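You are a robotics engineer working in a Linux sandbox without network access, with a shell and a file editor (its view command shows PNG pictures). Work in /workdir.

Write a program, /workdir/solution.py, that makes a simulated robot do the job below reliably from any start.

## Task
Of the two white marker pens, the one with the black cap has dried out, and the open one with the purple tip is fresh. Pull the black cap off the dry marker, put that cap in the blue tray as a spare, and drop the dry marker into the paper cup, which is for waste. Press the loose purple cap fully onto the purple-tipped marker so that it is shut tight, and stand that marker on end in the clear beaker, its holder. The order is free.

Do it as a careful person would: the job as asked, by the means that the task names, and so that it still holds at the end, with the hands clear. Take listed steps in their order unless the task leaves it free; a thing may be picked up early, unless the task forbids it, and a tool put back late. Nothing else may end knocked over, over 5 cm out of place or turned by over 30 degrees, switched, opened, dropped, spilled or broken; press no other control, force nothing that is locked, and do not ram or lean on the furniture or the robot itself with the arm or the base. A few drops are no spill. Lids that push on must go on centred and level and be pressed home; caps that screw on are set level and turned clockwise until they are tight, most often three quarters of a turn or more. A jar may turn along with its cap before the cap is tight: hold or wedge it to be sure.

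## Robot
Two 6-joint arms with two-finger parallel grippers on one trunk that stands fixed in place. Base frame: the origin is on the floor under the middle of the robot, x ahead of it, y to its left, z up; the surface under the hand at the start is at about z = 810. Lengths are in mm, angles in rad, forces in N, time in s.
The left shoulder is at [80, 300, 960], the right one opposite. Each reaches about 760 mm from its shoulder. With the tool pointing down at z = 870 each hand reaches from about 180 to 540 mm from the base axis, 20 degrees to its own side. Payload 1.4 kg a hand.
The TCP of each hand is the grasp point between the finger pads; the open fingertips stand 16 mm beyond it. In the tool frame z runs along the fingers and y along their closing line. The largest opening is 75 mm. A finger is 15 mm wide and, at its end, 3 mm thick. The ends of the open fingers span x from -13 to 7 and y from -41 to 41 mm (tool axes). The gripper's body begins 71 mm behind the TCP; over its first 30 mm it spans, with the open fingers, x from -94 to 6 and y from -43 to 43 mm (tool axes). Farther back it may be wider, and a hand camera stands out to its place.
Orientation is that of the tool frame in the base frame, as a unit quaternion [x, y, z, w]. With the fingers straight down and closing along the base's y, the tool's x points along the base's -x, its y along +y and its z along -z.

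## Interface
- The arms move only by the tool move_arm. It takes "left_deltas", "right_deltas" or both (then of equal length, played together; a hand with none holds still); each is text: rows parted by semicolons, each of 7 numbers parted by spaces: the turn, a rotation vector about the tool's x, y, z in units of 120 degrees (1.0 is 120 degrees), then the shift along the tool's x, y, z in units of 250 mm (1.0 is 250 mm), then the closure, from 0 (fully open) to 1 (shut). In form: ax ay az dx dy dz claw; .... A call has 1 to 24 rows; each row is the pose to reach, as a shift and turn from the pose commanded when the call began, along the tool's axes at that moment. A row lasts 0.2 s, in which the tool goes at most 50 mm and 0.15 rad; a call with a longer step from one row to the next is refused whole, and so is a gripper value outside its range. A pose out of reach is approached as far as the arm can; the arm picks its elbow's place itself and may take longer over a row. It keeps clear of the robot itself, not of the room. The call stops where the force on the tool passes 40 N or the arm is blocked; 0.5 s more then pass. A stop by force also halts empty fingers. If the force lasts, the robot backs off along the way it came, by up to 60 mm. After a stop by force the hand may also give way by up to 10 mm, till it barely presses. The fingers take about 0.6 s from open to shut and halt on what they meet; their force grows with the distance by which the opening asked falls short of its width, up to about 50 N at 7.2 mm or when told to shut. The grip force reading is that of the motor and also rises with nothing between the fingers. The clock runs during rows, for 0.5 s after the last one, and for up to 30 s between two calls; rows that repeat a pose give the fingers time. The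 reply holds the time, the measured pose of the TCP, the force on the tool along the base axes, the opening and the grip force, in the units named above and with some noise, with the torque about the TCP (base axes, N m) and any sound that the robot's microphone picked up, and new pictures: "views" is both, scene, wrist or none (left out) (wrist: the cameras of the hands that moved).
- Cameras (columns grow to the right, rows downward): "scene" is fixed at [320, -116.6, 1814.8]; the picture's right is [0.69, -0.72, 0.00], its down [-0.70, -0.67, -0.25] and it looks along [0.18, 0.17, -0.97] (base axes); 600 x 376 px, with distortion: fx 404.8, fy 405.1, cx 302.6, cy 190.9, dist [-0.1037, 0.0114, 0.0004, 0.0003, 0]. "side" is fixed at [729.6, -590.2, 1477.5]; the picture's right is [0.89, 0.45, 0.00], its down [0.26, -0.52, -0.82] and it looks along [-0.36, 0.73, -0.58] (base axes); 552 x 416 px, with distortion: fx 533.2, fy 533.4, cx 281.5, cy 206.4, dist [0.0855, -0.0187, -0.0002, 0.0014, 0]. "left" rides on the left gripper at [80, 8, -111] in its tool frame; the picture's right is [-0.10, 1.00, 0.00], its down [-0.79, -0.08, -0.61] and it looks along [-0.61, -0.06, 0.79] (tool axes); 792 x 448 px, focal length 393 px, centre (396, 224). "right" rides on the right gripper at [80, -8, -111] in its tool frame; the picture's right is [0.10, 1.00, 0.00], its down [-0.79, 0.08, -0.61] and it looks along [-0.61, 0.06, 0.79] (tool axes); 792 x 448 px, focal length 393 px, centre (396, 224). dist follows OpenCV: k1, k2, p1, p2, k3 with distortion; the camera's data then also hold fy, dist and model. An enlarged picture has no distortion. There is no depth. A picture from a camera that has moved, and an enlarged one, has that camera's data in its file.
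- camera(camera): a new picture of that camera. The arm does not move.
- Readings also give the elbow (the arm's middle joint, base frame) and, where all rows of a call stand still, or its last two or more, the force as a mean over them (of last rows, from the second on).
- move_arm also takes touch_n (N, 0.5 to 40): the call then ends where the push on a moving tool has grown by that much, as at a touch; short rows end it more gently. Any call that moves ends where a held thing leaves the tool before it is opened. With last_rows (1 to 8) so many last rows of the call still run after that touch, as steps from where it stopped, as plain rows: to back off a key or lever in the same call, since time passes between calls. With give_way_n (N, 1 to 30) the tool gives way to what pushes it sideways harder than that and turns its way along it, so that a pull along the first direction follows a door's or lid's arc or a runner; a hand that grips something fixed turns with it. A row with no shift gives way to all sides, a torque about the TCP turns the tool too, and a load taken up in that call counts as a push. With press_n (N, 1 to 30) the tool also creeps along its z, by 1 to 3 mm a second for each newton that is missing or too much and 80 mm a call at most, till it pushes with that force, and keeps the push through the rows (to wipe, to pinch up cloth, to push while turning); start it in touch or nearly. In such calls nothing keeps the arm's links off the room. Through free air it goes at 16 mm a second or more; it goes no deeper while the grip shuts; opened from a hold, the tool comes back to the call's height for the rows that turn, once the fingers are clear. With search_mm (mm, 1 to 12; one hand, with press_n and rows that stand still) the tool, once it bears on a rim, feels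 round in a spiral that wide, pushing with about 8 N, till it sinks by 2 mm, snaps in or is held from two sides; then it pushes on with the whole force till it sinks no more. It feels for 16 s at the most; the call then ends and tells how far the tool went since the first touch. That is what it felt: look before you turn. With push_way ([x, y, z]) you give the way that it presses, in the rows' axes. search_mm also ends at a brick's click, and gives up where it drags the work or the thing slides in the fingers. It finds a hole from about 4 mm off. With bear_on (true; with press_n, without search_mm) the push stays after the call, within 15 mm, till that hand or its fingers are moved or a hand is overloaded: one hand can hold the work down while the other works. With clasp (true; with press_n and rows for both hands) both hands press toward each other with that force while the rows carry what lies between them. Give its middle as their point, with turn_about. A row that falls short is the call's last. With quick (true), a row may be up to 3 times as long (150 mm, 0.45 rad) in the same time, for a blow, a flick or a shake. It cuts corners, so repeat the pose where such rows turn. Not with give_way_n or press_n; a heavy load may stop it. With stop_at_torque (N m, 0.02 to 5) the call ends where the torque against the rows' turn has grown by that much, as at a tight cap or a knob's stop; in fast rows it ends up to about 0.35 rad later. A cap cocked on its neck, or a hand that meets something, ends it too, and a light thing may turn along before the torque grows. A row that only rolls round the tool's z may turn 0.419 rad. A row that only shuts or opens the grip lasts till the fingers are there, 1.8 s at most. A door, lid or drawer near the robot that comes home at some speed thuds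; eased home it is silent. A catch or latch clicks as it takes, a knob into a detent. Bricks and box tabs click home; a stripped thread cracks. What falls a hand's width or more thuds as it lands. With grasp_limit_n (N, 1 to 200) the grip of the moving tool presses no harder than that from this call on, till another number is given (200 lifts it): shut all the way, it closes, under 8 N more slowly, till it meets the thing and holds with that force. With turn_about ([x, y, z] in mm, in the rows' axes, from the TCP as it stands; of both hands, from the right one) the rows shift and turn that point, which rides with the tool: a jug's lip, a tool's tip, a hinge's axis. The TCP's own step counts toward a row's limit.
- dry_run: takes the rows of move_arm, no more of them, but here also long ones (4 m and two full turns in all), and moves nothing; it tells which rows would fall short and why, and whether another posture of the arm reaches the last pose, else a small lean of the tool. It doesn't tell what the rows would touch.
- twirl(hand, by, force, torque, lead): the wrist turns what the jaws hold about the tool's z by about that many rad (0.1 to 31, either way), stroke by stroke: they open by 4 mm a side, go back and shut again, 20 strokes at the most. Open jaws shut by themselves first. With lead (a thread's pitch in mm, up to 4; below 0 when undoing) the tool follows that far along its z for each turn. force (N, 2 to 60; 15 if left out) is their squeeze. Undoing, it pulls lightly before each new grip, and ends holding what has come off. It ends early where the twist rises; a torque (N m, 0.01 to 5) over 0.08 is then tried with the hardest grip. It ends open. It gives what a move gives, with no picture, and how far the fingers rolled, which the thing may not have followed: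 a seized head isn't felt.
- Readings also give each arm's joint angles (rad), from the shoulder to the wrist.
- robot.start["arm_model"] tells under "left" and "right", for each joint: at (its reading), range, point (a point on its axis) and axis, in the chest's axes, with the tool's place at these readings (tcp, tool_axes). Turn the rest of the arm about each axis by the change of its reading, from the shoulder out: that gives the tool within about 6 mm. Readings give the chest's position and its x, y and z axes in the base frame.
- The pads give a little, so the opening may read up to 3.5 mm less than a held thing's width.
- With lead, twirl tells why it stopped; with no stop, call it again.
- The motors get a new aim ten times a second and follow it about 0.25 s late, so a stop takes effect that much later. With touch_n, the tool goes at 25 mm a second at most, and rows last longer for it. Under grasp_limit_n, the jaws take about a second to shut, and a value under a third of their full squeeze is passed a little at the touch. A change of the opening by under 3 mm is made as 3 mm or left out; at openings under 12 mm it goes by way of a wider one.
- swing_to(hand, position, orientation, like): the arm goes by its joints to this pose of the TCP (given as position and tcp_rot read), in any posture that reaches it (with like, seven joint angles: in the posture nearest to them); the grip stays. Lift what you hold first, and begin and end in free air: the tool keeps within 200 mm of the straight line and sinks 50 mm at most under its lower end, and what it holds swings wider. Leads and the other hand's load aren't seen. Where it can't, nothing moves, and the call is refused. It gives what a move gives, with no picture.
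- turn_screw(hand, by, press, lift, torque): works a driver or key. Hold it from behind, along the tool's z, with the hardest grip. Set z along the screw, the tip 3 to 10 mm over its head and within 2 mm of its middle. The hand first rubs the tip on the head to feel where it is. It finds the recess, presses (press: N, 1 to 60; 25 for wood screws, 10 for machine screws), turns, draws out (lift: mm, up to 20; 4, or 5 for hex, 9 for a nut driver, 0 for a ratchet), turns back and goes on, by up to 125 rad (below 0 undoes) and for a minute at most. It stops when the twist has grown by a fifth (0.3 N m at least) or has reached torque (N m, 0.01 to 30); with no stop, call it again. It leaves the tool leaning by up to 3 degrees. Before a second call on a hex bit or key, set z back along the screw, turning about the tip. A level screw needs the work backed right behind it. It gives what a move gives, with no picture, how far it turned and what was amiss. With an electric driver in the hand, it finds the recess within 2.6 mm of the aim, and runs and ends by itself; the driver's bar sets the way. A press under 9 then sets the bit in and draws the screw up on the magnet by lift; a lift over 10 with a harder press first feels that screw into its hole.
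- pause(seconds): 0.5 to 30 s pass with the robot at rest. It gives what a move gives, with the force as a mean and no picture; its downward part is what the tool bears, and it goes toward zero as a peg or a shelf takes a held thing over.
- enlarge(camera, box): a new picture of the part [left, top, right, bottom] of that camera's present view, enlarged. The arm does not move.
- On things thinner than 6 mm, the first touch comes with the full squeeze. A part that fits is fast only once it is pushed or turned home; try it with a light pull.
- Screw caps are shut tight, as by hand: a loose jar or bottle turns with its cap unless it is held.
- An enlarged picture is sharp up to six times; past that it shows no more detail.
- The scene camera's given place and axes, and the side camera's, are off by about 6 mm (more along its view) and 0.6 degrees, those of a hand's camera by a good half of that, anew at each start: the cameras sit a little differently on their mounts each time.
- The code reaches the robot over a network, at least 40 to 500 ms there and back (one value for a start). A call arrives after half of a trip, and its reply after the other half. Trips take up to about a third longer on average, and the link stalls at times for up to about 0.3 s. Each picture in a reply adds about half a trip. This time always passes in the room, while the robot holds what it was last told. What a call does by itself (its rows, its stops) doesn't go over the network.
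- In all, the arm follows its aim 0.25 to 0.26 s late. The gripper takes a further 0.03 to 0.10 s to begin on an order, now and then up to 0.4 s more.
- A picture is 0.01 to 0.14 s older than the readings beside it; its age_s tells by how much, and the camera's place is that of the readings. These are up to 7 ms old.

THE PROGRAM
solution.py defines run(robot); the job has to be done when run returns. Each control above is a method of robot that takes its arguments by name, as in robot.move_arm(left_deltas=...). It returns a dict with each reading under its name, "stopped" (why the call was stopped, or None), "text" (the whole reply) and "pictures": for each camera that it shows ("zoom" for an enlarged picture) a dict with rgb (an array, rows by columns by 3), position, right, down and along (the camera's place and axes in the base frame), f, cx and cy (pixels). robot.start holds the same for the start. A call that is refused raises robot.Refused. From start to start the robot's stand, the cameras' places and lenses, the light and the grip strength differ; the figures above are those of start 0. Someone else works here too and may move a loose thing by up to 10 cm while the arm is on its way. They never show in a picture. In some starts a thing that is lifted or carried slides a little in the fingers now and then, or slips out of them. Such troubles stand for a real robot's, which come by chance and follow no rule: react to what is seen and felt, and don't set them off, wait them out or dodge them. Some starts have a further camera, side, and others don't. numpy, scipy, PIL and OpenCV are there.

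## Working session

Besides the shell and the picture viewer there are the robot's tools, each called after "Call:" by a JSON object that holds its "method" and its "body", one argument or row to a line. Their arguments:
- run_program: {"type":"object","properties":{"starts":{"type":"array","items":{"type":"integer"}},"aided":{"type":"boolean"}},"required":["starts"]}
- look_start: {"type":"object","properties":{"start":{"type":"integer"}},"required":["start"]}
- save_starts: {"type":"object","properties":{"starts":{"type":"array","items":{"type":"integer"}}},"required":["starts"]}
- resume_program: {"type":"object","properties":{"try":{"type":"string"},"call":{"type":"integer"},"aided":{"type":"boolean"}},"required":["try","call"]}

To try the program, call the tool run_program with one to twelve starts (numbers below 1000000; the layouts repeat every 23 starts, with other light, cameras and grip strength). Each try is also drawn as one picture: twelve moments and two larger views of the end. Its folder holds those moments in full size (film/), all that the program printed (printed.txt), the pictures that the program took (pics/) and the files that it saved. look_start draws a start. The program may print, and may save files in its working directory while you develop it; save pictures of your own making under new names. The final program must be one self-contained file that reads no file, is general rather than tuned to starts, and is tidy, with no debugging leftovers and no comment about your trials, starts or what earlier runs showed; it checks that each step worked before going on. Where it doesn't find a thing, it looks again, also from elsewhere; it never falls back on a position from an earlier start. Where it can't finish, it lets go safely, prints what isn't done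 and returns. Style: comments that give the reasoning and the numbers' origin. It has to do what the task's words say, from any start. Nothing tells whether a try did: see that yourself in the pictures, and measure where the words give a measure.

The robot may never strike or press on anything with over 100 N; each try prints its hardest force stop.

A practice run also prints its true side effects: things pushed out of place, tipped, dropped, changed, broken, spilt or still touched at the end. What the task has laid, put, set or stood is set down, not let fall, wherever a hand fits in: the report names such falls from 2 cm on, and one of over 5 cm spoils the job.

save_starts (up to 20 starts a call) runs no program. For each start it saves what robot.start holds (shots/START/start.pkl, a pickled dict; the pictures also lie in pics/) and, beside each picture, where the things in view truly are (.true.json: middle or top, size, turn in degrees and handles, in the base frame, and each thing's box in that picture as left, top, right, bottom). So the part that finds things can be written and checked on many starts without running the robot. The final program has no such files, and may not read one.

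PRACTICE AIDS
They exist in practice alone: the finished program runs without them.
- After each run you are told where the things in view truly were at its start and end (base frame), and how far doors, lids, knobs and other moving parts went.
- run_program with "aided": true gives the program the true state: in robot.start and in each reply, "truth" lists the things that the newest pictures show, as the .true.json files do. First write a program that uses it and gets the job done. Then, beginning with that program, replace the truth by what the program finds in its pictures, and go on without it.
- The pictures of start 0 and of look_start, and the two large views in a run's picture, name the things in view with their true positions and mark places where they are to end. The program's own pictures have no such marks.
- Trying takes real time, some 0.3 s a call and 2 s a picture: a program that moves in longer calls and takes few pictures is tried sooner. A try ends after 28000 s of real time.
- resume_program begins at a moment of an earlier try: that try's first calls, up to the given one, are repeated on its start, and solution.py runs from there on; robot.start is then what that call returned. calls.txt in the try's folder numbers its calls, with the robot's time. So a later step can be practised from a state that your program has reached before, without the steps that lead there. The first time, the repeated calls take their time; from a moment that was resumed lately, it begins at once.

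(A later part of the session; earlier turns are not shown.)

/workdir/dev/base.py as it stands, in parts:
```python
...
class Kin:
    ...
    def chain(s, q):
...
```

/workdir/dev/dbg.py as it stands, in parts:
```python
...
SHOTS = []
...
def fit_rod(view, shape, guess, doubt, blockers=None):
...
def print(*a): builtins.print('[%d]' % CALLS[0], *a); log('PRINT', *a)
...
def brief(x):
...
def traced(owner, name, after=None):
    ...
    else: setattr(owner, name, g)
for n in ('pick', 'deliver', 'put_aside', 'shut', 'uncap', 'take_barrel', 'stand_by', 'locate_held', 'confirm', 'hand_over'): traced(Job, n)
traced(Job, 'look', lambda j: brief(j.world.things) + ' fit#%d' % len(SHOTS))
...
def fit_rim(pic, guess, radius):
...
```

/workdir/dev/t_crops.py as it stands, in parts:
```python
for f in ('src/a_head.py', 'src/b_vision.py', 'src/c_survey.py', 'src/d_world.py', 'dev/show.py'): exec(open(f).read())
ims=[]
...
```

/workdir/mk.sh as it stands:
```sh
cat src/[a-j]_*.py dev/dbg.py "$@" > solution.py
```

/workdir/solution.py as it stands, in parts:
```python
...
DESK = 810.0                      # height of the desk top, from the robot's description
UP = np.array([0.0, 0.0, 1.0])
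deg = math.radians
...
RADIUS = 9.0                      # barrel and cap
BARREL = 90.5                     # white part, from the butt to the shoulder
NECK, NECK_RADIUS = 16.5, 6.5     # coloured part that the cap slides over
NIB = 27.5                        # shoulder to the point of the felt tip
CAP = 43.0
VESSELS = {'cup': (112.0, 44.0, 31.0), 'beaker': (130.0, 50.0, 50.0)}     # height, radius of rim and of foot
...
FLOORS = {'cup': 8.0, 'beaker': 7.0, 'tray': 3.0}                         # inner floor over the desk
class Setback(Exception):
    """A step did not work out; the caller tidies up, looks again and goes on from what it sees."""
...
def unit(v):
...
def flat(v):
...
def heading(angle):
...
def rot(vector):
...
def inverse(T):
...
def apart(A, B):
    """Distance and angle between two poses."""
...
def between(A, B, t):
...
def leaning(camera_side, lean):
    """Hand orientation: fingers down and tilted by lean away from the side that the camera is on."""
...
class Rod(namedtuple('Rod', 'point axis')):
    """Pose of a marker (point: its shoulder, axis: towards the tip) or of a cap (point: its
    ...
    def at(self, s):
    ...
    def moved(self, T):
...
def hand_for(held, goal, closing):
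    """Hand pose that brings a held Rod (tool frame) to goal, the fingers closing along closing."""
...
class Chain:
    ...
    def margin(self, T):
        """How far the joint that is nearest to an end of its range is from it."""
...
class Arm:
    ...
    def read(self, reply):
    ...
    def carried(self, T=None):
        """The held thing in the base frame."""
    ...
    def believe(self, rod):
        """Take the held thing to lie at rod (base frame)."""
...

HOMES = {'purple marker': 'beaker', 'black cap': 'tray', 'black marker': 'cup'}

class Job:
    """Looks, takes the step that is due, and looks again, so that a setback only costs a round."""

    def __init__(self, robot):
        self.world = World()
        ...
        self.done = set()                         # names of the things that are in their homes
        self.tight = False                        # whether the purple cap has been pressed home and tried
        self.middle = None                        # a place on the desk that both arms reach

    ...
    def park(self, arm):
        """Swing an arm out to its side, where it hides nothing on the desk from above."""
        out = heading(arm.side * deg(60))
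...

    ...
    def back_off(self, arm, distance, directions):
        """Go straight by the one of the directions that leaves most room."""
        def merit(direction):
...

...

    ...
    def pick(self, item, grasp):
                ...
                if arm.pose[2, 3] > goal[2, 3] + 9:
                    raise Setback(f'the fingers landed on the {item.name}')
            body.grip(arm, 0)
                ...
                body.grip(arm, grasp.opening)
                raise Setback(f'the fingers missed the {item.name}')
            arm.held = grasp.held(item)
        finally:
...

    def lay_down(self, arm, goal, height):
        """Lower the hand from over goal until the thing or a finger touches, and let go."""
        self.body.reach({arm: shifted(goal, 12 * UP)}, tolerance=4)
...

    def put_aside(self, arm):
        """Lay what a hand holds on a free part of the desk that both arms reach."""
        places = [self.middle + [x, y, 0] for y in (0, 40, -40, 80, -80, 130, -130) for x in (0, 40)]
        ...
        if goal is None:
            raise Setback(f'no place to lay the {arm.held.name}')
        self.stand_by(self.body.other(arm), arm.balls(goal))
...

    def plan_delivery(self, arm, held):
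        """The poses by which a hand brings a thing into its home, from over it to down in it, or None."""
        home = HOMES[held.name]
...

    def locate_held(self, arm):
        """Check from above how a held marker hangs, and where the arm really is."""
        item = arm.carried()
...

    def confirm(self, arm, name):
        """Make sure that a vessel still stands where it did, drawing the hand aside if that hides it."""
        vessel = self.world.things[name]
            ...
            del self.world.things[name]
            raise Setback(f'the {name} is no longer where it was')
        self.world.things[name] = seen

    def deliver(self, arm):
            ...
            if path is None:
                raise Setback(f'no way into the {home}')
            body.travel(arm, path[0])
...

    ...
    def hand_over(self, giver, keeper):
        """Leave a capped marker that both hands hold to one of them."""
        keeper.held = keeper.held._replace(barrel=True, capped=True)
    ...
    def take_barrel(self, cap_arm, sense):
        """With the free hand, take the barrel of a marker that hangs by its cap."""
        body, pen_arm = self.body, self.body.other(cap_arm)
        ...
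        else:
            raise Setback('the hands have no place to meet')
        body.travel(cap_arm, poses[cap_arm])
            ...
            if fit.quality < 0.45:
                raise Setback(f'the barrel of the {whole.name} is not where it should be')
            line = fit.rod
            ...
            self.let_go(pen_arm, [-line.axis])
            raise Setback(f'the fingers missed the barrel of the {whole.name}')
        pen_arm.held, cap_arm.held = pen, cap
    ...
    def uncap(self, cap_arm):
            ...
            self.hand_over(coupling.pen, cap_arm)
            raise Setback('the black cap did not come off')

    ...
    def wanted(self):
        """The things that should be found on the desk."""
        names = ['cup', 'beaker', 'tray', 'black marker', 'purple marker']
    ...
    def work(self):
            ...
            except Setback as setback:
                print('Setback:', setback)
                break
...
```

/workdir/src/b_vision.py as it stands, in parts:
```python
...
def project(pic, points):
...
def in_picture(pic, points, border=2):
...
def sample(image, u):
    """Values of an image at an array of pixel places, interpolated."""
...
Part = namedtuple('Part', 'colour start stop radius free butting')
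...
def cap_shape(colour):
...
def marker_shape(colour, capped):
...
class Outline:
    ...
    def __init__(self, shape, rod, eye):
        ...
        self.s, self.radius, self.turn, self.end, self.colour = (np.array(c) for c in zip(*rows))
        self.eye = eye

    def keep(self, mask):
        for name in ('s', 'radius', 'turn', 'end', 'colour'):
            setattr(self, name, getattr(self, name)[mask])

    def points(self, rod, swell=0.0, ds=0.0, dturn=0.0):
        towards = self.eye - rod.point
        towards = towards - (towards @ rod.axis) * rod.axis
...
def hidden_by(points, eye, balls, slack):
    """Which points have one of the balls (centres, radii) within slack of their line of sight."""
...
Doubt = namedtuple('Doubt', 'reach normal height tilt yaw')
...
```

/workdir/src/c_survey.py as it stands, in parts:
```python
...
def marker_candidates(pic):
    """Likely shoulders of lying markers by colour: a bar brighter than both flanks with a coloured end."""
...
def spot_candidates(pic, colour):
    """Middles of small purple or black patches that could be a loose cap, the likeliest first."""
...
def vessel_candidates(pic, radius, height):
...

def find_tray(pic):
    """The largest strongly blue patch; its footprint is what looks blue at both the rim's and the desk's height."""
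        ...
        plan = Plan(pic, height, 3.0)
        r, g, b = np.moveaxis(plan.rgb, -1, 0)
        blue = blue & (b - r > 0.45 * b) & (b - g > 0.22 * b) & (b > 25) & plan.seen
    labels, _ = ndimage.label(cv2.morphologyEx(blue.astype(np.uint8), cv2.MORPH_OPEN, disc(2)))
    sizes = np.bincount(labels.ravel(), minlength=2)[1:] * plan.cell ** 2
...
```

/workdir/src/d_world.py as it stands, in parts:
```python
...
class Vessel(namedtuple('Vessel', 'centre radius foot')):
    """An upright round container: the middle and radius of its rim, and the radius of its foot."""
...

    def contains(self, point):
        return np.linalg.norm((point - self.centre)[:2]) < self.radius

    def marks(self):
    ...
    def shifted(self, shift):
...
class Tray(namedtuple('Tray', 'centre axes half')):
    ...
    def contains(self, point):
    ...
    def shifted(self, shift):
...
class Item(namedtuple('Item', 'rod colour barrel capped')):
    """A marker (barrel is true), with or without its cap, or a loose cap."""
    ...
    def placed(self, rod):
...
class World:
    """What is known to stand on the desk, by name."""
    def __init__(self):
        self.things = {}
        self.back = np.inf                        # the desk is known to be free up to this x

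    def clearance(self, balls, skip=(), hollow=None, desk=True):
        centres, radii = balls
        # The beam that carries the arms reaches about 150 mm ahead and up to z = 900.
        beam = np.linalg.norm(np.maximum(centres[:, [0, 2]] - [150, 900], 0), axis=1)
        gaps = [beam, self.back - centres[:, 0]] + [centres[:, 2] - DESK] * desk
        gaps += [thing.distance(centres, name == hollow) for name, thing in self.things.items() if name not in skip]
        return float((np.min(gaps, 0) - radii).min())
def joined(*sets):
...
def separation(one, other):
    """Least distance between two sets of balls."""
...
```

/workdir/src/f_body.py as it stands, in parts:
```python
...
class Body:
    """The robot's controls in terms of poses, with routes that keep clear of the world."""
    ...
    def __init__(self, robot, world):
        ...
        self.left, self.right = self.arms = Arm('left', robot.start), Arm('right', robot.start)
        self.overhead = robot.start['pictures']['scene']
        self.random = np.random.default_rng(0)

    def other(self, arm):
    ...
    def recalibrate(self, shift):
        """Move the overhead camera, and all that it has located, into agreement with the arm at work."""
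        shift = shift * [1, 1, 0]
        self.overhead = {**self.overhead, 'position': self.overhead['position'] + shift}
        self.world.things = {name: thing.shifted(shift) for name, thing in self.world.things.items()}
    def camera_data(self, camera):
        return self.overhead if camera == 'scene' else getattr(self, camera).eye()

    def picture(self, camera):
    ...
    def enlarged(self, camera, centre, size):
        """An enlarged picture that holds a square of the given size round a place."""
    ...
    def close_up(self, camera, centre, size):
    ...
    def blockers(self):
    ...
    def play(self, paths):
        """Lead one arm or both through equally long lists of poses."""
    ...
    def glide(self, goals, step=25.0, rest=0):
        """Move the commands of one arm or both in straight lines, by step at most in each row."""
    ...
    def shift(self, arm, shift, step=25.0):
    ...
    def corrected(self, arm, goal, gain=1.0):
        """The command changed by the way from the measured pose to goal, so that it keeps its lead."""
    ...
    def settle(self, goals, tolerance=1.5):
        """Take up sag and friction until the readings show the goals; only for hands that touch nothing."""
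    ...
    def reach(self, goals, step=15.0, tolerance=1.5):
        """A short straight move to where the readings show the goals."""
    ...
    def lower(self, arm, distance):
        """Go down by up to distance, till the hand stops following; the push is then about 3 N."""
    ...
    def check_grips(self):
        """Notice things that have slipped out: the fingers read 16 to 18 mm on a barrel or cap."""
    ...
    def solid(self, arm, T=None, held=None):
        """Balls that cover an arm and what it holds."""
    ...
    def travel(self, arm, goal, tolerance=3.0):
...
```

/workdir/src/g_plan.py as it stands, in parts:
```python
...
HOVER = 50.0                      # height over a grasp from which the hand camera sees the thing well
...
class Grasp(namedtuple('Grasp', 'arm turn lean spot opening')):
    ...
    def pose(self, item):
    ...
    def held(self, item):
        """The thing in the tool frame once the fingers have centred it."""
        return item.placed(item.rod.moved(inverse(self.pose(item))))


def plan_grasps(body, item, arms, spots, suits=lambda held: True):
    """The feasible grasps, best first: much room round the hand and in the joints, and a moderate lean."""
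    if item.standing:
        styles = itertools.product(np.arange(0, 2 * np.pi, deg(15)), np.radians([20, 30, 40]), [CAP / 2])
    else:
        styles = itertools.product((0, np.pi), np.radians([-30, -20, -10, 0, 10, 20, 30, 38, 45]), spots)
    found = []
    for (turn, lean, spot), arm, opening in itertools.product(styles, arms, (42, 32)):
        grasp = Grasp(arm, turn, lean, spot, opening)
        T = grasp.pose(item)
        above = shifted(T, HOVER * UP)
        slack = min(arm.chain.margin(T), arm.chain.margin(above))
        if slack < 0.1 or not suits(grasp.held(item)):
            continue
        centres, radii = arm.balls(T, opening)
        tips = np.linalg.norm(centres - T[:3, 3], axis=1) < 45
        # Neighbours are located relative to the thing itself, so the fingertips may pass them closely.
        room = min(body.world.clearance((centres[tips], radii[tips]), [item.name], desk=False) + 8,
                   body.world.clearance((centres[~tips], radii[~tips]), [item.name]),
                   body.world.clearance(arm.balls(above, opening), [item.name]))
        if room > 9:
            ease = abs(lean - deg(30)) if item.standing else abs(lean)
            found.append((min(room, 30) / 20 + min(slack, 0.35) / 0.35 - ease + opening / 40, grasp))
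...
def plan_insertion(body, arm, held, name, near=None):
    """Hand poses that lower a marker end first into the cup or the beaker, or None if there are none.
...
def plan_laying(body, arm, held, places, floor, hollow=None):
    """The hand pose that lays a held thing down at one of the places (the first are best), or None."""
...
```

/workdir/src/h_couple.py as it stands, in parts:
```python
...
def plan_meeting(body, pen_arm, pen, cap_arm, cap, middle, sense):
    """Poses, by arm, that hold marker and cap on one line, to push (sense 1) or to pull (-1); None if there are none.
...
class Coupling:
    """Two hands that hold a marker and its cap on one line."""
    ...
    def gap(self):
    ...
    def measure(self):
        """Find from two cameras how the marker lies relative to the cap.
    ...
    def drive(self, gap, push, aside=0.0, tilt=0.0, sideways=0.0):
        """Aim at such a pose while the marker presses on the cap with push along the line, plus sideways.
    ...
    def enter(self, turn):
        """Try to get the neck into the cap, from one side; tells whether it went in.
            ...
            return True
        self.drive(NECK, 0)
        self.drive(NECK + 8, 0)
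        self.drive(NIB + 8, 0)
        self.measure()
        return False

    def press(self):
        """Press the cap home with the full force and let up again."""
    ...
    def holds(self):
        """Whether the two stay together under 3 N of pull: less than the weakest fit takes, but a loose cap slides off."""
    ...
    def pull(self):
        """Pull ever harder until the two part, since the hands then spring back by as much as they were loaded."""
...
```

View /workdir/v/m.png

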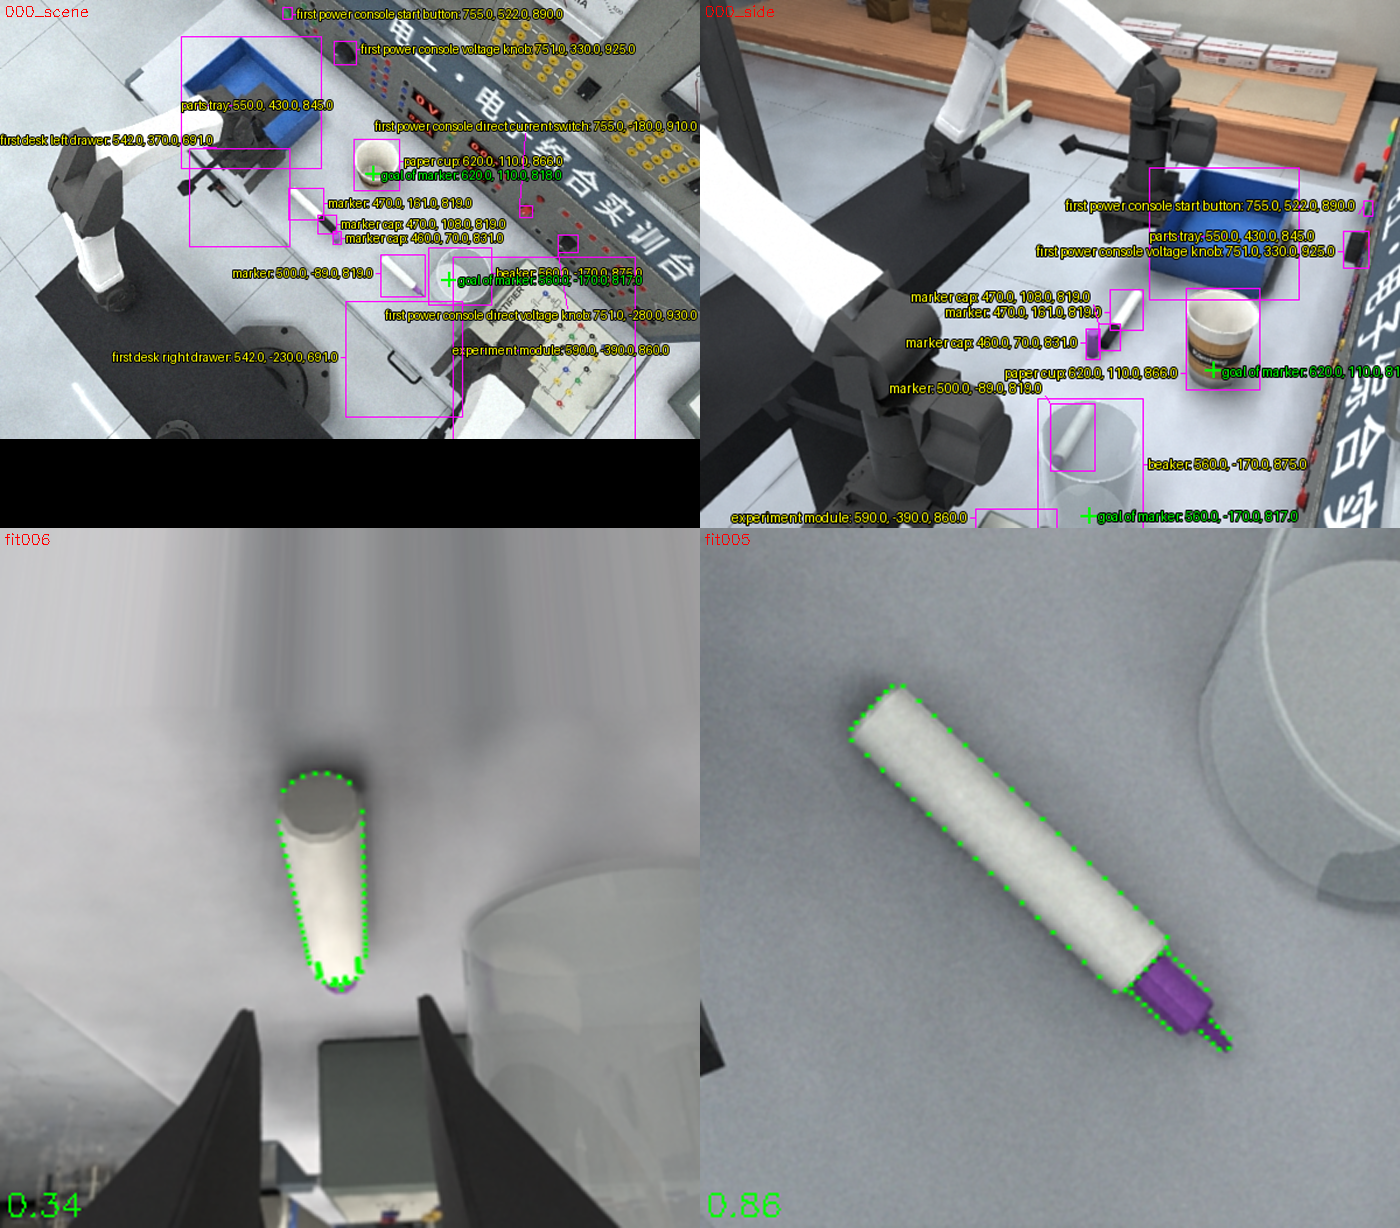

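```bash
cd /workdir && python - <<'E'
import re
def sub(path, old, new):
    s = open(path).read(); assert s.count(old) == 1, (path, old, s.count(old)); open(path, 'w').write(s.replace(old, new))
sub('src/b_vision.py', '''        self.eye = eye

    def keep''', '''        self.eye = eye
        # Seen at a slant, a thin part hides behind a thick one.
        rays = self.points(rod)[:, None] - rod.point + np.outer(np.arange(2, 50, 1.5), unit(eye - rod.point))
        s = rays @ rod.axis
        r = np.linalg.norm(rays - s[..., None] * rod.axis, axis=-1)
        self.keep(~np.any([(s > part.start) & (s < part.stop) & (r < part.radius - 0.7) for part in shape], (0, 2)))

    def keep''')
sub('src/d_world.py', '''        self.back = np.inf                        # the desk is known to be free up to this x

    def clearance(self, balls, skip=(), hollow=None, desk=True):
        centres, radii = balls
        # The beam that carries the arms reaches about 150 mm ahead and up to z = 900.
        beam = np.linalg.norm(np.maximum(centres[:, [0, 2]] - [150, 900], 0), axis=1)
        gaps = [beam, self.back - centres[:, 0]] + [centres[:, 2] - DESK] * desk
''', '''        self.bounds = None                        # least and greatest x and y at which things have been seen

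    def extend(self):
        marks = np.vstack([thing.marks()[:, :2] for thing in self.things.values()] + [self.bounds] * (self.bounds is not None))
        self.bounds = np.array([marks.min(0), marks.max(0)])

    def surroundings(self, points):
        """Distances to what is not part of the job.

        The beam that carries the arms reaches about 150 mm ahead and up to z = 900. The desk is only
        known to be free where the job's things are: behind them rises the console, and to either side
        stands other gear, up to 110 mm high.
        """
        x, y, z = points.T
        gaps = [np.hypot(np.maximum(x - 150, 0), np.maximum(z - 900, 0))]
        if self.bounds is not None:
            (front, right), (back, left) = self.bounds
            beyond = np.maximum([front + 15 - x, np.minimum(y - right, left - y) + 15, z - DESK - 110], 0)
            gaps += [back + 45 - x, np.linalg.norm(beyond, axis=0)]
        return gaps

    def clearance(self, balls, skip=(), hollow=None, desk=True):
        centres, radii = balls
        gaps = self.surroundings(centres) + [centres[:, 2] - DESK] * desk
''')
sub('src/d_world.py', '''    def contains(self, point):
        return np.linalg.norm((point - self.centre)[:2]) < self.radius
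''', '''    def contains(self, point):
        return bool(np.linalg.norm((point - self.centre)[:2]) < self.radius)
''')
sub('src/c_survey.py', '''        r, g, b = np.moveaxis(plan.rgb, -1, 0)
        blue = blue & (b - r > 0.45 * b) & (b - g > 0.22 * b) & (b > 25) & plan.seen
''', '''        blue = blue & is_blue(plan.rgb) & plan.seen
''')
sub('src/c_survey.py', '''def find_tray(pic):''', '''def is_blue(rgb):
    r, g, b = np.moveaxis(rgb, -1, 0)
    return (b - r > 0.45 * b) & (b - g > 0.22 * b) & (b > 25)


def find_tray(pic):''')
E
cat > src/i_lookout.py <<'E'
# ---------------------------------------------------------------- keeping the world up to date

class Lookout:
    """Finds the things on the desk: a rough search in a whole picture, then a fit in an enlarged one."""

    CLEAR = 0.58                                  # quality from which a fit is believed; wrong ones stay under 0.45

    def __init__(self, body):
        self.body, self.world = body, body.world
        self.blemishes = None                     # dark spots that were there from the start

    def hidden(self, points, balls=None):
        """Which points the arms hide from above."""
        return hidden_by(points, self.body.overhead['position'], balls or self.body.blockers(), 12)

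    def survey(self, names, camera='scene', skip=lambda thing: False):
        """Look for the named things. What the arms hide keeps its place; what is not found is forgotten."""
        pic = self.body.picture(camera)
        markers = functools.cache(lambda: marker_candidates(pic))
        for name in names:
            old = self.world.things.get(name)
            colour, _, kind = name.rpartition(' ')
            if old is not None and (camera != 'scene' or self.hidden(old.marks()).mean() > (0.35 if kind in VESSELS else 0.1)):
                continue
            if kind == 'tray':
                found = [find_tray(pic)] if camera == 'scene' else []
            elif kind == 'marker':
                found = self.markers(camera, colour, markers, old)
            elif kind == 'cap':
                found = self.caps(camera, colour, pic, old)
            else:
                found = self.vessels(camera, name, pic, old)
            self.world.things.pop(name, None)
            for thing in found:
                if thing is not None and not skip(thing):
                    self.world.things[name] = thing
                    break
        if self.blemishes is None:
            self.blemishes = [project(pic, spot) for spot in spot_candidates(pic, 'black')]

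    def vessel_at(self, camera, name, guess):
        height, radius, foot = VESSELS[name]
        if not in_picture(self.body.camera_data(camera), guess):
            return None
        centre, clarity, warmth = fit_rim(self.body.enlarged(camera, guess, 170), guess, radius)
        # The paper cup is cream inside, while the desk shows through the beaker.
        if clarity > 0.3 and (warmth > 0.06) == (name == 'cup'):
            return Vessel(centre, radius, foot)
        return None

    def vessels(self, camera, name, pic, old):
        if old is not None:
            yield self.vessel_at(camera, name, old.centre)
        for guess in vessel_candidates(pic, VESSELS[name][1], VESSELS[name][0]):
            yield self.vessel_at(camera, name, guess)

    def tray_unmoved(self):
        """Whether a line just inside the tray's rim is still blue wherever the arms leave it in sight."""
        tray, pic = self.world.things['tray'], self.body.picture('scene')
        steps = np.linspace(-1, 1, 9)
        line = np.array([(a, b) for a in steps for b in steps if max(abs(a), abs(b)) == 1])
        points = tray.centre + line * (tray.half - 15) @ tray.axes
        points = points[~self.hidden(points) & in_picture(pic, points)]
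        return len(points) == 0 or is_blue(sample(pic['rgb'].astype(np.float32), project(pic, points))).mean() > 0.85

    def best_fit(self, camera, items, reach):
        """Of several things that may lie at one place, the one that fits best, if it fits well."""
        if not in_picture(self.body.camera_data(camera), items[0].centre):
            return None
        view = self.body.close_up(camera, items[0].centre, np.ptp(items[0].span) + 2 * reach + 30)
        fits = [(fit_rod(view, item.shape, item.rod, Doubt(reach, UP, 0.3, 0.005, 0.0 if item.standing else 0.14),
                         self.body.blockers()), item) for item in items]
        fit, item = max(fits, key=lambda pair: pair[0].quality)
        return item.placed(fit.rod) if fit.quality > self.CLEAR else None

    def markers(self, camera, colour, candidates, old):
        for rod in [old.rod] if old is not None else []:
            yield self.best_fit(camera, [Item(rod, colour, True, capped) for capped in (True, False)], 12)
        for rod in candidates()[colour]:
            yield self.best_fit(camera, [Item(rod, colour, True, capped) for capped in (True, False)], 12)

    def caps(self, camera, colour, pic, old):
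        if old is not None:
            yield self.best_fit(camera, [old], 8)
        marker = self.world.things.get(colour + ' marker')
        for spot in spot_candidates(pic, colour)[:40]:
            u = project(pic, spot)
            if camera == 'scene' and colour == 'black' and any(np.linalg.norm(u - other) < 4 for other in self.blemishes or []):
                continue
            if self.hidden(spot[None])[0] and camera == 'scene' or marker is not None and marker.distance(spot[None])[0] < 2:
                continue
            middle = np.r_[spot[:2], DESK + RADIUS]
            rods = [Rod(np.r_[spot[:2], DESK], UP)] + [Rod(middle - CAP / 2 * heading(a), heading(a)) for a in np.arange(12) * np.pi / 12]
            yield self.best_fit(camera, [Item(rod, colour, False, True) for rod in rods], 10)

    def sight(self, arm, item):
        """The thing as the hand's camera shows it from close by."""
        view = self.body.close_up(arm.name, item.centre, np.ptp(item.span) + 70)
        fit = fit_rod(view, item.shape, item.rod, Doubt(24, UP, 6, 0.06, 0.11), arm.balls(arm.pose))
        if fit.quality < 0.45:
            raise Setback(f'the {item.name} is no longer where it was')
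        return item.placed(fit.rod)

    def carries(self, arm, shape):
        """Whether the overhead camera or the hand's own shows a part of this shape on what the hand holds."""
        rod = arm.carried().rod
        centre = rod.at((shape[0].start + shape[-1].stop) / 2)
        return any(fit_rod(self.body.close_up(camera, centre, 150), shape, rod, Doubt(20, None, 3, 0.03, 0.16),
                           self.body.blockers()).quality > self.CLEAR
                   for camera in ('scene', arm.name) if in_picture(self.body.camera_data(camera), centre))
E
cat > src/j_job.py <<'E'


# ---------------------------------------------------------------- the steps

HOMES = {'purple marker': 'beaker', 'black cap': 'tray', 'black marker': 'cup'}


class Hands:
    """The steps that the job is made of. Each checks its result and raises a Setback if that is wanting."""

    def __init__(self, robot):
        self.world = World()
        self.body = Body(robot, self.world)
        self.lookout = Lookout(self.body)
        self.middle = None                        # a place on the desk that both arms reach

    # ---- getting out of the way

    def rise(self, arm):
        """Go straight up, over the tallest thing if the wrist allows it."""
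        for height in np.arange(975, arm.command[2, 3] + 10, -20):
            T = shifted(arm.command, (height - arm.command[2, 3]) * UP)
            if arm.chain.margin(T) > 0.03 and separation(self.body.solid(arm, T), self.body.solid(self.body.other(arm))) > 20:
                return self.body.glide({arm: T})
        return None

    def park(self, arm):
        """Swing an arm out to its side, where it hides nothing on the desk from above."""
        out = heading(arm.side * deg(60))
        goal = pose(leaning(-out, deg(10)), np.r_[(arm.chain.foot + 240 * out)[:2], 975])
        if apart(arm.pose, goal)[0] > 40:
            self.body.travel(arm, goal, tolerance=40)

    def stand_by(self, arm, needed):
        """Leave the needed space to the other arm. What is held stays low over the desk, in case it slips out."""
        if not arm.held:
            return self.park(arm)
        if separation(self.body.solid(arm), needed) > 70:
            return None
        options = []
        for y, z, turn, lean in itertools.product((150, 200, 250, 300, 350), (890, 925, 960), (-1, -0.5, 0, 0.5, 1), (10, 30, 50)):
            place = np.array([self.middle[0] - 25, arm.side * y, z])
            T = pose(leaning(rot(turn * UP) @ (arm.chain.foot - place), deg(lean)), place)
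            if arm.chain.margin(T) > 0.15:
                balls = self.body.solid(arm, T)
                room = min(self.world.clearance(balls), separation(balls, needed) - 30, 40)
                options.append((room - z / 6 - 8 * apart(arm.pose, T)[1], T))
        return self.body.travel(arm, max(options, key=lambda option: option[0])[1], tolerance=8)

    def back_off(self, arm, distance, directions):
        """Go straight by the one of the directions that leaves most room."""
        def merit(direction):
            T = shifted(arm.command, distance * direction)
            return min(arm.chain.margin(T), 0.06) * 1000 + min(self.world.clearance(arm.balls(T)), 25)

        self.body.shift(arm, distance * max(map(unit, directions), key=merit), step=15)

    def let_go(self, arm, directions):
        self.body.grip(arm, 32)
        arm.held = None
        self.back_off(arm, 55, directions)

    # ---- single things

    def pick(self, item, grasp):
        body, arm = self.body, grasp.arm
        above = shifted(grasp.pose(item), HOVER * UP)
        self.stand_by(body.other(arm), joined(arm.balls(above), arm.balls(grasp.pose(item))))
        arm.opening = grasp.opening
        body.travel(arm, above)
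        self.lookout.survey(VESSELS)
        if not all(name in self.world.things for name in VESSELS) or grasp.room(self.world, item) < 3:
            raise Setback(f'something has been moved near the {item.name}')
        try:
            for height in (25, 0):
                seen = self.lookout.sight(arm, item)
                # The overhead camera is off by up to 20 mm, and by the same for all things.
                body.recalibrate(seen.rod.at(grasp.spot) - item.rod.at(grasp.spot))
                item = self.world.things[item.name]
                if not item.standing:
                    axis = flat(seen.rod.axis)
                    item = item.placed(Rod(item.rod.at(grasp.spot) - grasp.spot * axis, axis))
                goal = grasp.pose(item)
                body.reach({arm: shifted(goal, (height or 8 * (not item.standing)) * UP)}, tolerance=2)
            if not item.standing:
                body.lower(arm, 15)
                if arm.pose[2, 3] > goal[2, 3] + 9:
                    raise Setback(f'the fingers landed on the {item.name}')
            body.grip(arm, 0)
            if not 13 < arm.gap < 21:
                body.grip(arm, grasp.opening)
                raise Setback(f'the fingers missed the {item.name}')
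            arm.held = grasp.held(item)
        finally:
            self.world.things.pop(item.name)
            body.shift(arm, (above[2, 3] + 10 - arm.command[2, 3]) * UP, step=15)
        body.check_grips()

    def lay_down(self, arm, goal, height):
        """Lower the hand from over goal until the thing or a finger touches, and let go."""
        self.body.reach({arm: shifted(goal, 12 * UP)}, tolerance=4)
        self.body.lower(arm, 22)
        self.body.check_grips()
        self.body.grip(arm, 32)
        arm.held = None
        self.body.shift(arm, height * UP, step=15)

    def put_aside(self, arm):
        """Lay what a hand holds on a free part of the desk that both arms reach."""
        places = [self.middle + [x, y, 0] for y in (0, 40, -40, 80, -80, 130, -130) for x in (0, 40)]
        goal = plan_laying(self.body, arm, arm.held, places, DESK)
        if goal is None:
            raise Setback(f'no place to lay the {arm.held.name}')
        self.stand_by(self.body.other(arm), arm.balls(goal))
        self.body.travel(arm, shifted(goal, HOVER * UP))
        item = arm.carried(goal)
        self.lay_down(arm, goal, HOVER + 10)
        axis = UP if item.standing else flat(item.rod.axis)
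        self.world.things[item.name] = item.placed(Rod(np.r_[item.rod.point[:2], DESK + RADIUS * (not item.standing)], axis))
        self.park(arm)

    def plan_delivery(self, arm, held):
        """The poses by which a hand brings a thing into its home, from over it to down in it, or None."""
        home = HOMES[held.name]
        if home != 'tray':
            return plan_insertion(self.body, arm, held, home)
        tray = self.world.things[home]
        towards = flat(arm.chain.foot - tray.centre)
        goal = plan_laying(self.body, arm, held, [tray.centre + d * towards for d in (0, 20, 40)], DESK + FLOORS[home], home)
        return None if goal is None else [shifted(goal, 95 * UP), goal]

    def locate_held(self, arm):
        """Check from above how a held marker hangs, and where the arm really is."""
        item = arm.carried()
        view = self.body.close_up('scene', item.centre, 190)
        fit = fit_rod(view, item.shape, item.rod, Doubt(20, None, 1, 0.03, 0.16), self.body.blockers())
        if fit.quality > 0.55:
            grip = (arm.pose[:3, 3] - item.rod.point) @ item.rod.axis
            error = (fit.rod.at(grip) - item.rod.at(grip)) * [1, 1, 0]
            self.body.recalibrate(-error)
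            arm.believe(fit.rod.shifted(-error))

    def confirm(self, arm, name):
        """Make sure that a vessel still stands where it did, drawing the hand aside if that hides it."""
        vessel = self.world.things[name]
        if self.lookout.hidden(vessel.marks()).mean() > 0.25:
            for T in (shifted(arm.pose, d * heading(a)) for d in (50, 90, 130, 170) for a in np.arange(8) * np.pi / 4):
                if (arm.chain.margin(T) > 0.1 and self.lookout.hidden(vessel.marks(), arm.balls(T)).mean() < 0.2
                        and self.world.clearance(self.body.solid(arm, T)) > 20):
                    self.body.travel(arm, T, tolerance=20)
                    break
        seen = self.lookout.vessel_at('scene', name, vessel.centre)
        if seen is None:
            del self.world.things[name]
            raise Setback(f'the {name} is no longer where it was')
        self.world.things[name] = seen

    def deliver(self, arm, path):
        """Bring what a hand holds into its home, and let go of it there."""
        body, home = self.body, HOMES[arm.held.name]
        self.stand_by(body.other(arm), joined(arm.balls(path[0]), arm.balls(path[-1])))
        body.travel(arm, path[0])
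        if home == 'tray':
            if not self.lookout.tray_unmoved():
                del self.world.things[home]
                raise Setback('the tray is no longer where it was')
            return self.lay_down(arm, path[-1], 100)
        self.locate_held(arm)
        self.confirm(arm, home)
        path = plan_insertion(body, arm, arm.held, home, path[0])
        if path is None:
            raise Setback(f'no way into the {home}')
        body.travel(arm, path[0])
        for first in range(1, len(path), 4):
            part = path[first:first + 4]
            body.play({arm: [body.corrected(arm, between(A, B, t)) for A, B in zip(path[first - 1:], part) for t in (0.5, 1)]})
            body.settle({arm: part[-1]}, 4)
        body.lower(arm, 22 if home == 'beaker' else 6)
        body.check_grips()
        back = -arm.pose[:3, 2]
        return self.let_go(arm, [UP + back, UP, back])

    # ---- marker and cap together

    def hand_over(self, giver, keeper):
        """Leave a capped marker that both hands hold to one of them."""
        keeper.held = keeper.held._replace(barrel=True, capped=True)
        self.let_go(giver, [-giver.pose[:3, 2]])

    def untangle(self, coupling):
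        """After a setback between the two hands: part them, and find out what each has got."""
        pen, cap = coupling.pen, coupling.cap
        if pen.held and cap.held:
            if not coupling.part():
                self.hand_over(pen, cap)
            return
        for arm in (pen, cap):
            if not arm.held:
                self.let_go(arm, [-arm.pose[:3, 2]])
        for arm, shape in ((pen, lambda colour: cap_shape(colour)), (cap, lambda colour: marker_shape(colour, True)[:1])):
            if arm.held and self.lookout.carries(arm, shape(arm.held.colour)):
                arm.held = arm.held._replace(barrel=True, capped=True)

    def bring_together(self, pen_arm, cap_arm):
        """Hold an open marker and its cap on one line, some way apart."""
        poses = plan_meeting(self.body, pen_arm, pen_arm.held, cap_arm, cap_arm.held, self.middle, 1)
        if poses is None:
            self.put_aside(pen_arm)
            raise Setback('the hands have no place to meet')
        start = shifted(poses[pen_arm], -55 * cap_arm.carried(poses[cap_arm]).rod.axis)
        self.stand_by(cap_arm, self.body.solid(pen_arm, start))
        self.body.travel(pen_arm, start)
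        self.body.travel(cap_arm, poses[cap_arm])
        return Coupling(self.body, pen_arm, cap_arm)

    def take_barrel(self, cap_arm, sense):
        """With the free hand, take the barrel of a marker that hangs by its cap."""
        body, pen_arm = self.body, self.body.other(cap_arm)
        whole = cap_arm.held
        cap = whole._replace(barrel=False)
        for slant in np.radians([60, 45, 75, 30]):
            axis = np.array([math.sin(slant), 0, math.cos(slant)])
            pen = whole._replace(rod=Rod([-3, 0, 2] + (BARREL - 18) * axis, axis), capped=False)
            if slant == deg(30) or self.plan_delivery(pen_arm, pen):
                poses = plan_meeting(body, pen_arm, pen, cap_arm, cap, self.middle, sense)
                if poses:
                    break
        else:
            self.put_aside(cap_arm)
            raise Setback('the hands have no place to meet')
        self.stand_by(pen_arm, None)
        body.travel(cap_arm, poses[cap_arm])
        line, closing = cap_arm.carried().rod, poses[pen_arm][:3, 1]
        pen_arm.opening = 50
        body.travel(pen_arm, hand_for(pen.rod, line.shifted(-50 * line.axis), closing))
        barrel = [Part('white', -BARREL, -10, RADIUS, (-1,), ())]
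        try:
            for distance in (25, 0):
                view = body.close_up(pen_arm.name, line.at(-55), 150)
                fit = fit_rod(view, barrel, line, Doubt(20, None, 6, 0.03, 0.11), body.blockers())
                if fit.quality < 0.45:
                    raise Setback(f'the barrel of the {whole.name} is not where it should be')
                line = fit.rod
                body.reach({pen_arm: hand_for(pen.rod, line.shifted(-distance * line.axis), closing)}, tolerance=2)
            body.check_grips()
            body.grip(pen_arm, 0)
            if not 13 < pen_arm.gap < 21:
                raise Setback(f'the fingers missed the barrel of the {whole.name}')
        except Setback:
            self.let_go(pen_arm, [-line.axis])
            raise
        pen_arm.held, cap_arm.held = pen, cap
        return Coupling(body, pen_arm, cap_arm)

    def shut(self, coupling, joined_already):
        """Put the cap on, press it home, and leave the marker to a hand that can take it to the beaker."""
        try:
            if joined_already:
                coupling.pen.believe(coupling.line)
            else:
                coupling.measure()
                if not any(coupling.enter(turn) for turn in np.arange(4) * 2.4):
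                    raise Setback('the neck did not go into the cap')
            coupling.press()
            if not coupling.holds():
                raise Setback('the purple cap did not stay on')
            coupling.press()
        except Setback:
            self.untangle(coupling)
            raise
        whole = coupling.pen.held._replace(capped=True)
        if self.plan_delivery(coupling.cap, whole.placed(coupling.cap.held.rod)):
            self.hand_over(coupling.pen, coupling.cap)
        else:
            self.hand_over(coupling.cap, coupling.pen)

    def uncap(self, coupling):
        pen = coupling.pen.held
        coupling.pen.believe(coupling.line)       # the two arms' readings disagree by some mm
        try:
            if not coupling.pull():
                raise Setback('the black cap did not come off')
        except Setback:
            self.untangle(coupling)
            raise
        coupling.pen.held = pen


# ---------------------------------------------------------------- what to do next

class Job(Hands):
    """Looks, takes the step that is due, and looks again, so that a setback only costs a round."""

    ROUNDS = 30                                   # seven are needed when all goes well
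    BY_CAP, BY_BARREL = [24], [-68, -55, -42]     # places along a marker's axis

    def __init__(self, robot):
        super().__init__(robot)
        self.done = set()                         # names of the things that are in their homes
        self.tight = False                        # whether the purple cap has been pressed home and tried

    def holder(self, name):
        return next((arm for arm in self.body.arms if arm.held and arm.held.name == name), None)

    def known(self, name):
        return self.holder(name).held if self.holder(name) else self.world.things.get(name)

    def wanted(self):
        """The things that should be found on the desk."""
        names = ['cup', 'beaker', 'tray', 'black marker', 'purple marker']
        for colour in ('black', 'purple'):
            marker = self.known(colour + ' marker')
            if marker and not marker.capped or colour == 'black' and 'black marker' in self.done:
                names.append(colour + ' cap')
        return [name for name in names if name not in self.done and not self.holder(name)]

    def missing(self):
        return [name for name in self.wanted() if name not in self.world.things]

    def survey(self, camera='scene'):
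        # Whether a loose cap is to be looked for depends on how its marker is found.
        for caps in (False, True):
            names = [name for name in self.wanted() if name.endswith('cap') == caps]
            if names:
                self.lookout.survey(names, camera)

    def look(self):
        """Bring the world up to date; for what is not found, look again with the arms away, then from elsewhere."""
        self.survey()
        for arms in ([arm for arm in self.body.arms if not arm.held], self.body.arms):
            if self.missing():
                for arm in arms:
                    if arm.pose[0, 3] > 250:
                        self.rise(arm)
                    self.park(arm)
                self.survey()
        if self.missing() and 'side' in self.body.cameras:
            self.survey('side')
        for arm, turn in itertools.product(self.body.arms, (0, -35, 25)):
            if self.missing() and not arm.held:
                out = heading(arm.side * deg(turn))
                self.body.travel(arm, pose(leaning(-out, deg(25)), np.r_[(arm.chain.foot + 330 * out)[:2], 1020]), 20)
                self.survey(arm.name)
                self.park(arm)
        items = [thing.centre[0] for thing in self.world.things.values() if isinstance(thing, Item)]
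        if items:
            self.world.extend()
            if self.middle is None:
                self.middle = np.array([np.mean(items) - 10, 10, DESK])

    def by_distance(self, name):
        return sorted(self.body.arms, key=lambda arm: np.linalg.norm(arm.chain.foot - self.world.things[name].centre))

    def relocate(self, item):
        """Move a thing that cannot be taken in a useful way to where it can."""
        spots = self.BY_BARREL + [-80, -28, -12] + self.BY_CAP * item.capped if item.barrel else [CAP / 2]
        grasps = plan_grasps(self.body, item, self.body.arms, spots, least=3)
        if not grasps:
            raise Setback(f'no way to take the {item.name}')
        self.pick(item, grasps[0])
        self.put_aside(grasps[0].arm)

    def take_home(self, name):
        """A thing that is ready: into its home with it."""
        arm = self.holder(name)
        if arm:
            path = self.plan_delivery(arm, arm.held)
            if path is None:
                return self.put_aside(arm)        # for the other arm, or for a better grasp
            self.deliver(arm, path)
            return self.done.add(name)
        item = self.world.things[name]
        spots = [-76, -20 + 48 * item.capped] if item.barrel else [CAP / 2]
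        tried = set()
        for arm in self.by_distance(HOMES[name]):
            for grasp in plan_grasps(self.body, item, [arm], spots):
                if grasp[:4] not in tried and self.plan_delivery(arm, grasp.held(item)):
                    return self.pick(item, grasp)
                tried.add(grasp[:4])
        return self.relocate(item)

    def by_its_cap(self, name):
        """The hand that holds a capped marker by its cap; if there is none yet, takes a step towards that."""
        arm = self.holder(name)
        if arm and -arm.held.rod.point @ arm.held.rod.axis > 0:
            return arm
        if arm:
            return self.put_aside(arm)
        item = self.world.things[name]
        for arm in self.by_distance('tray' if item.colour == 'black' else 'beaker'):
            for grasp in plan_grasps(self.body, item, [arm], self.BY_CAP):
                return self.pick(item, grasp)
        return self.relocate(item)

    def cap_fresh_marker(self):
        """Get the cap into one hand and the marker into the other, then join them."""
        things, stuck = self.world.things, []
        if self.holder('purple cap') and self.holder('purple marker'):
            self.shut(self.bring_together(self.holder('purple marker'), self.holder('purple cap')), False)
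            self.tight = True
            return None
        for cap_arm in self.by_distance('beaker'):
            roles = (('purple cap', cap_arm, [29]), ('purple marker', self.body.other(cap_arm), self.BY_BARREL))
            if all(self.holder(name) in (None, arm) for name, arm, _ in roles):
                plans = {name: plan_grasps(self.body, things[name], [arm], spots, fit_to_join, ignore=['purple cap'])
                         for name, arm, spots in roles if not self.holder(name)}
                if all(plans.values()):
                    name = next(iter(plans))
                    return self.pick(things[name], plans[name][0])
                stuck += [name for name in plans if not plans[name]]
        for arm in self.body.arms:
            if arm.held:
                return self.put_aside(arm)
        return self.relocate(things[stuck[self.body.random.integers(len(stuck))]])

    def ready(self, item):
        """Whether nothing is left to do with a thing but to take it home."""
        if item.colour == 'black':
            return not (item.barrel and item.capped)
        return item.barrel and item.capped and self.tight

    def step(self):
        fresh, dry = self.known('purple marker'), self.known('black marker')
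        self.tight = self.tight and not (fresh and not fresh.capped)
        held = [arm.held for arm in self.body.arms if arm.held]
        lying = [thing for thing in self.world.things.values() if isinstance(thing, Item)]
        for item in held or lying:
            if self.ready(item) and HOMES[item.name] in self.world.things:
                return self.take_home(item.name)
        colours = {item.colour for item in held} or {'purple', 'black'}
        if fresh and 'purple' in colours and 'beaker' in self.world.things:
            if fresh.capped:
                arm = self.by_its_cap('purple marker')
                if arm:
                    self.shut(self.take_barrel(arm, 1), True)
                    self.tight = True
                return None
            if self.known('purple cap'):
                return self.cap_fresh_marker()
        if dry and dry.capped and 'black' in colours and {'cup', 'tray'} <= set(self.world.things):
            arm = self.by_its_cap('black marker')
            return arm and self.uncap(self.take_barrel(arm, -1))
        if held:
            return self.put_aside(self.holder(held[0].name))
        raise Setback('not found: ' + ', '.join(self.missing()))

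    def review(self):
        """With the arms away, look for anything that lies on the desk after all; it is then no longer done."""
        for arm in self.body.arms:
            self.park(arm)
        self.lookout.survey(['cup', 'beaker', 'tray'])
        eye = self.body.overhead['position']

        def at_home(item):
            home = self.world.things.get(HOMES[item.name])
            if home is None:
                return True
            at_rim = item.centre + (eye - item.centre) * (home.centre[2] - item.centre[2]) / (eye[2] - item.centre[2])
            return home.contains(item.centre) or home.contains(at_rim)

        self.lookout.survey(sorted(self.done), skip=at_home)
        self.done -= set(self.world.things)

    def recover(self):
        """After a setback: forget what has slipped out, and get clear of whatever a hand may touch."""
        for arm in self.body.arms:
            if arm.held and arm.gap < 11:
                arm.held = None
            if self.world.clearance(self.body.solid(arm)) < 10:
                self.rise(arm)

    def attempt(self, action, *arguments):
        try:
            action(*arguments)
        except Setback as setback:
            print('Setback:', setback)
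            return False
        return True

    def advance(self):
        self.look()
        self.step()
        if self.done == set(HOMES):
            self.review()

    def work(self):
        for arm in self.body.arms:
            self.attempt(self.rise, arm)
            self.attempt(self.park, arm)
        for _ in range(self.ROUNDS):
            if self.done != set(HOMES) and not self.attempt(self.advance):
                self.attempt(self.recover)
        for arm in self.body.arms:
            if arm.held and not self.attempt(self.put_aside, arm):
                self.attempt(self.body.lower, arm, 200)
                self.attempt(self.let_go, arm, [UP])
            self.attempt(self.park, arm)
        for name, home in HOMES.items():
            print(f'The {name} is in the {home}.' if name in self.done else f'NOT DONE: the {name} is not in the {home}.')


def run(robot):
    Job(robot).work()
E
python - <<'E'
def sub(path, old, new):
    s = open(path).read(); assert s.count(old) == 1, (path, old, s.count(old)); open(path, 'w').write(s.replace(old, new))
import os; os.chdir('/workdir')
sub('src/g_plan.py', '''        return item.placed(item.rod.moved(inverse(self.pose(item))))


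def plan_grasps(body, item, arms, spots, suits=lambda held: True):
''', '''        return item.placed(item.rod.moved(inverse(self.pose(item))))

    def room(self, world, item, ignore=()):
        T, skip = self.pose(item), [item.name, *ignore]
        centres, radii = self.arm.balls(T, self.opening)
        tips = np.linalg.norm(centres - T[:3, 3], axis=1) < 45
        # Neighbours are located relative to the thing itself, so the fingertips may pass them closely.
        return min(world.clearance((centres[tips], radii[tips]), skip, desk=False) + 8,
                   world.clearance((centres[~tips], radii[~tips]), skip),
                   world.clearance(self.arm.balls(shifted(T, HOVER * UP), self.opening), skip))


def fit_to_join(held):
    """A cap is only of use with its mouth on the side of the hand's camera, which has to watch the neck go in."""
    return held.barrel or held.rod.axis[0] < -0.2 and held.rod.axis[2] < 0.2


def plan_grasps(body, item, arms, spots, suits=lambda held: True, ignore=(), least=9):
''')
sub('src/g_plan.py', '''        above = shifted(T, HOVER * UP)
        slack = min(arm.chain.margin(T), arm.chain.margin(above))
        if slack < 0.1 or not suits(grasp.held(item)):
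            continue
        centres, radii = arm.balls(T, opening)
        tips = np.linalg.norm(centres - T[:3, 3], axis=1) < 45
        # Neighbours are located relative to the thing itself, so the fingertips may pass them closely.
        room = min(body.world.clearance((centres[tips], radii[tips]), [item.name], desk=False) + 8,
                   body.world.clearance((centres[~tips], radii[~tips]), [item.name]),
                   body.world.clearance(arm.balls(above, opening), [item.name]))
        if room > 9:
''', '''        slack = min(arm.chain.margin(T), arm.chain.margin(shifted(T, HOVER * UP)))
        if slack < 0.1 or not suits(grasp.held(item)):
            continue
        room = grasp.room(body.world, item, ignore)
        if room > least:
''')
sub('src/f_body.py', '''        self.overhead = robot.start['pictures']['scene']
''', '''        self.cameras = robot.start['pictures']
        self.overhead = self.cameras['scene']
''')
sub('src/f_body.py', '''        return self.overhead if camera == 'scene' else getattr(self, camera).eye()
''', '''        if camera in ('left', 'right'):
            return getattr(self, camera).eye()
        return self.overhead if camera == 'scene' else self.cameras[camera]
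''')
sub('src/h_couple.py', '''        self.drive(NECK, 0)
        self.drive(NECK + 8, 0)
        self.drive(NIB + 8, 0)
        self.measure()
        return False
''', '''        self.withdraw(NIB + 8)
        self.measure()
        return False

    def withdraw(self, gap):
        """Draw the tip out of the cap in short steps, along the line."""
        for between_gap in np.linspace(max(self.gap(), NECK), gap, 3):
            self.drive(between_gap, 0)

    def part(self):
        """Get the two clear of each other, however far the neck is in; tells whether they are."""
        if self.gap() < NECK - 4:
            return self.pull()
        self.withdraw(max(self.gap(), NIB + 25))
        return True
''')
sub('dev/dbg.py', "for n in ('pick', 'deliver', 'put_aside', 'shut', 'uncap', 'take_barrel', 'stand_by', 'locate_held', 'confirm', 'hand_over'): traced(Job, n)",
 "for n in ('pick', 'deliver', 'put_aside', 'shut', 'uncap', 'take_barrel', 'stand_by', 'locate_held', 'confirm', 'hand_over', 'untangle', 'bring_together', 'relocate', 'recover'): traced(Job, n)\ntraced(Job, 'review', lambda j: brief(j.world.things) + ' fit#%d' % len(SHOTS))\nJob.ROUNDS = 14")
E
sh mk.sh && python -c "import ast;ast.parse(open('solution.py').read())"
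```

```text
(no output)
```

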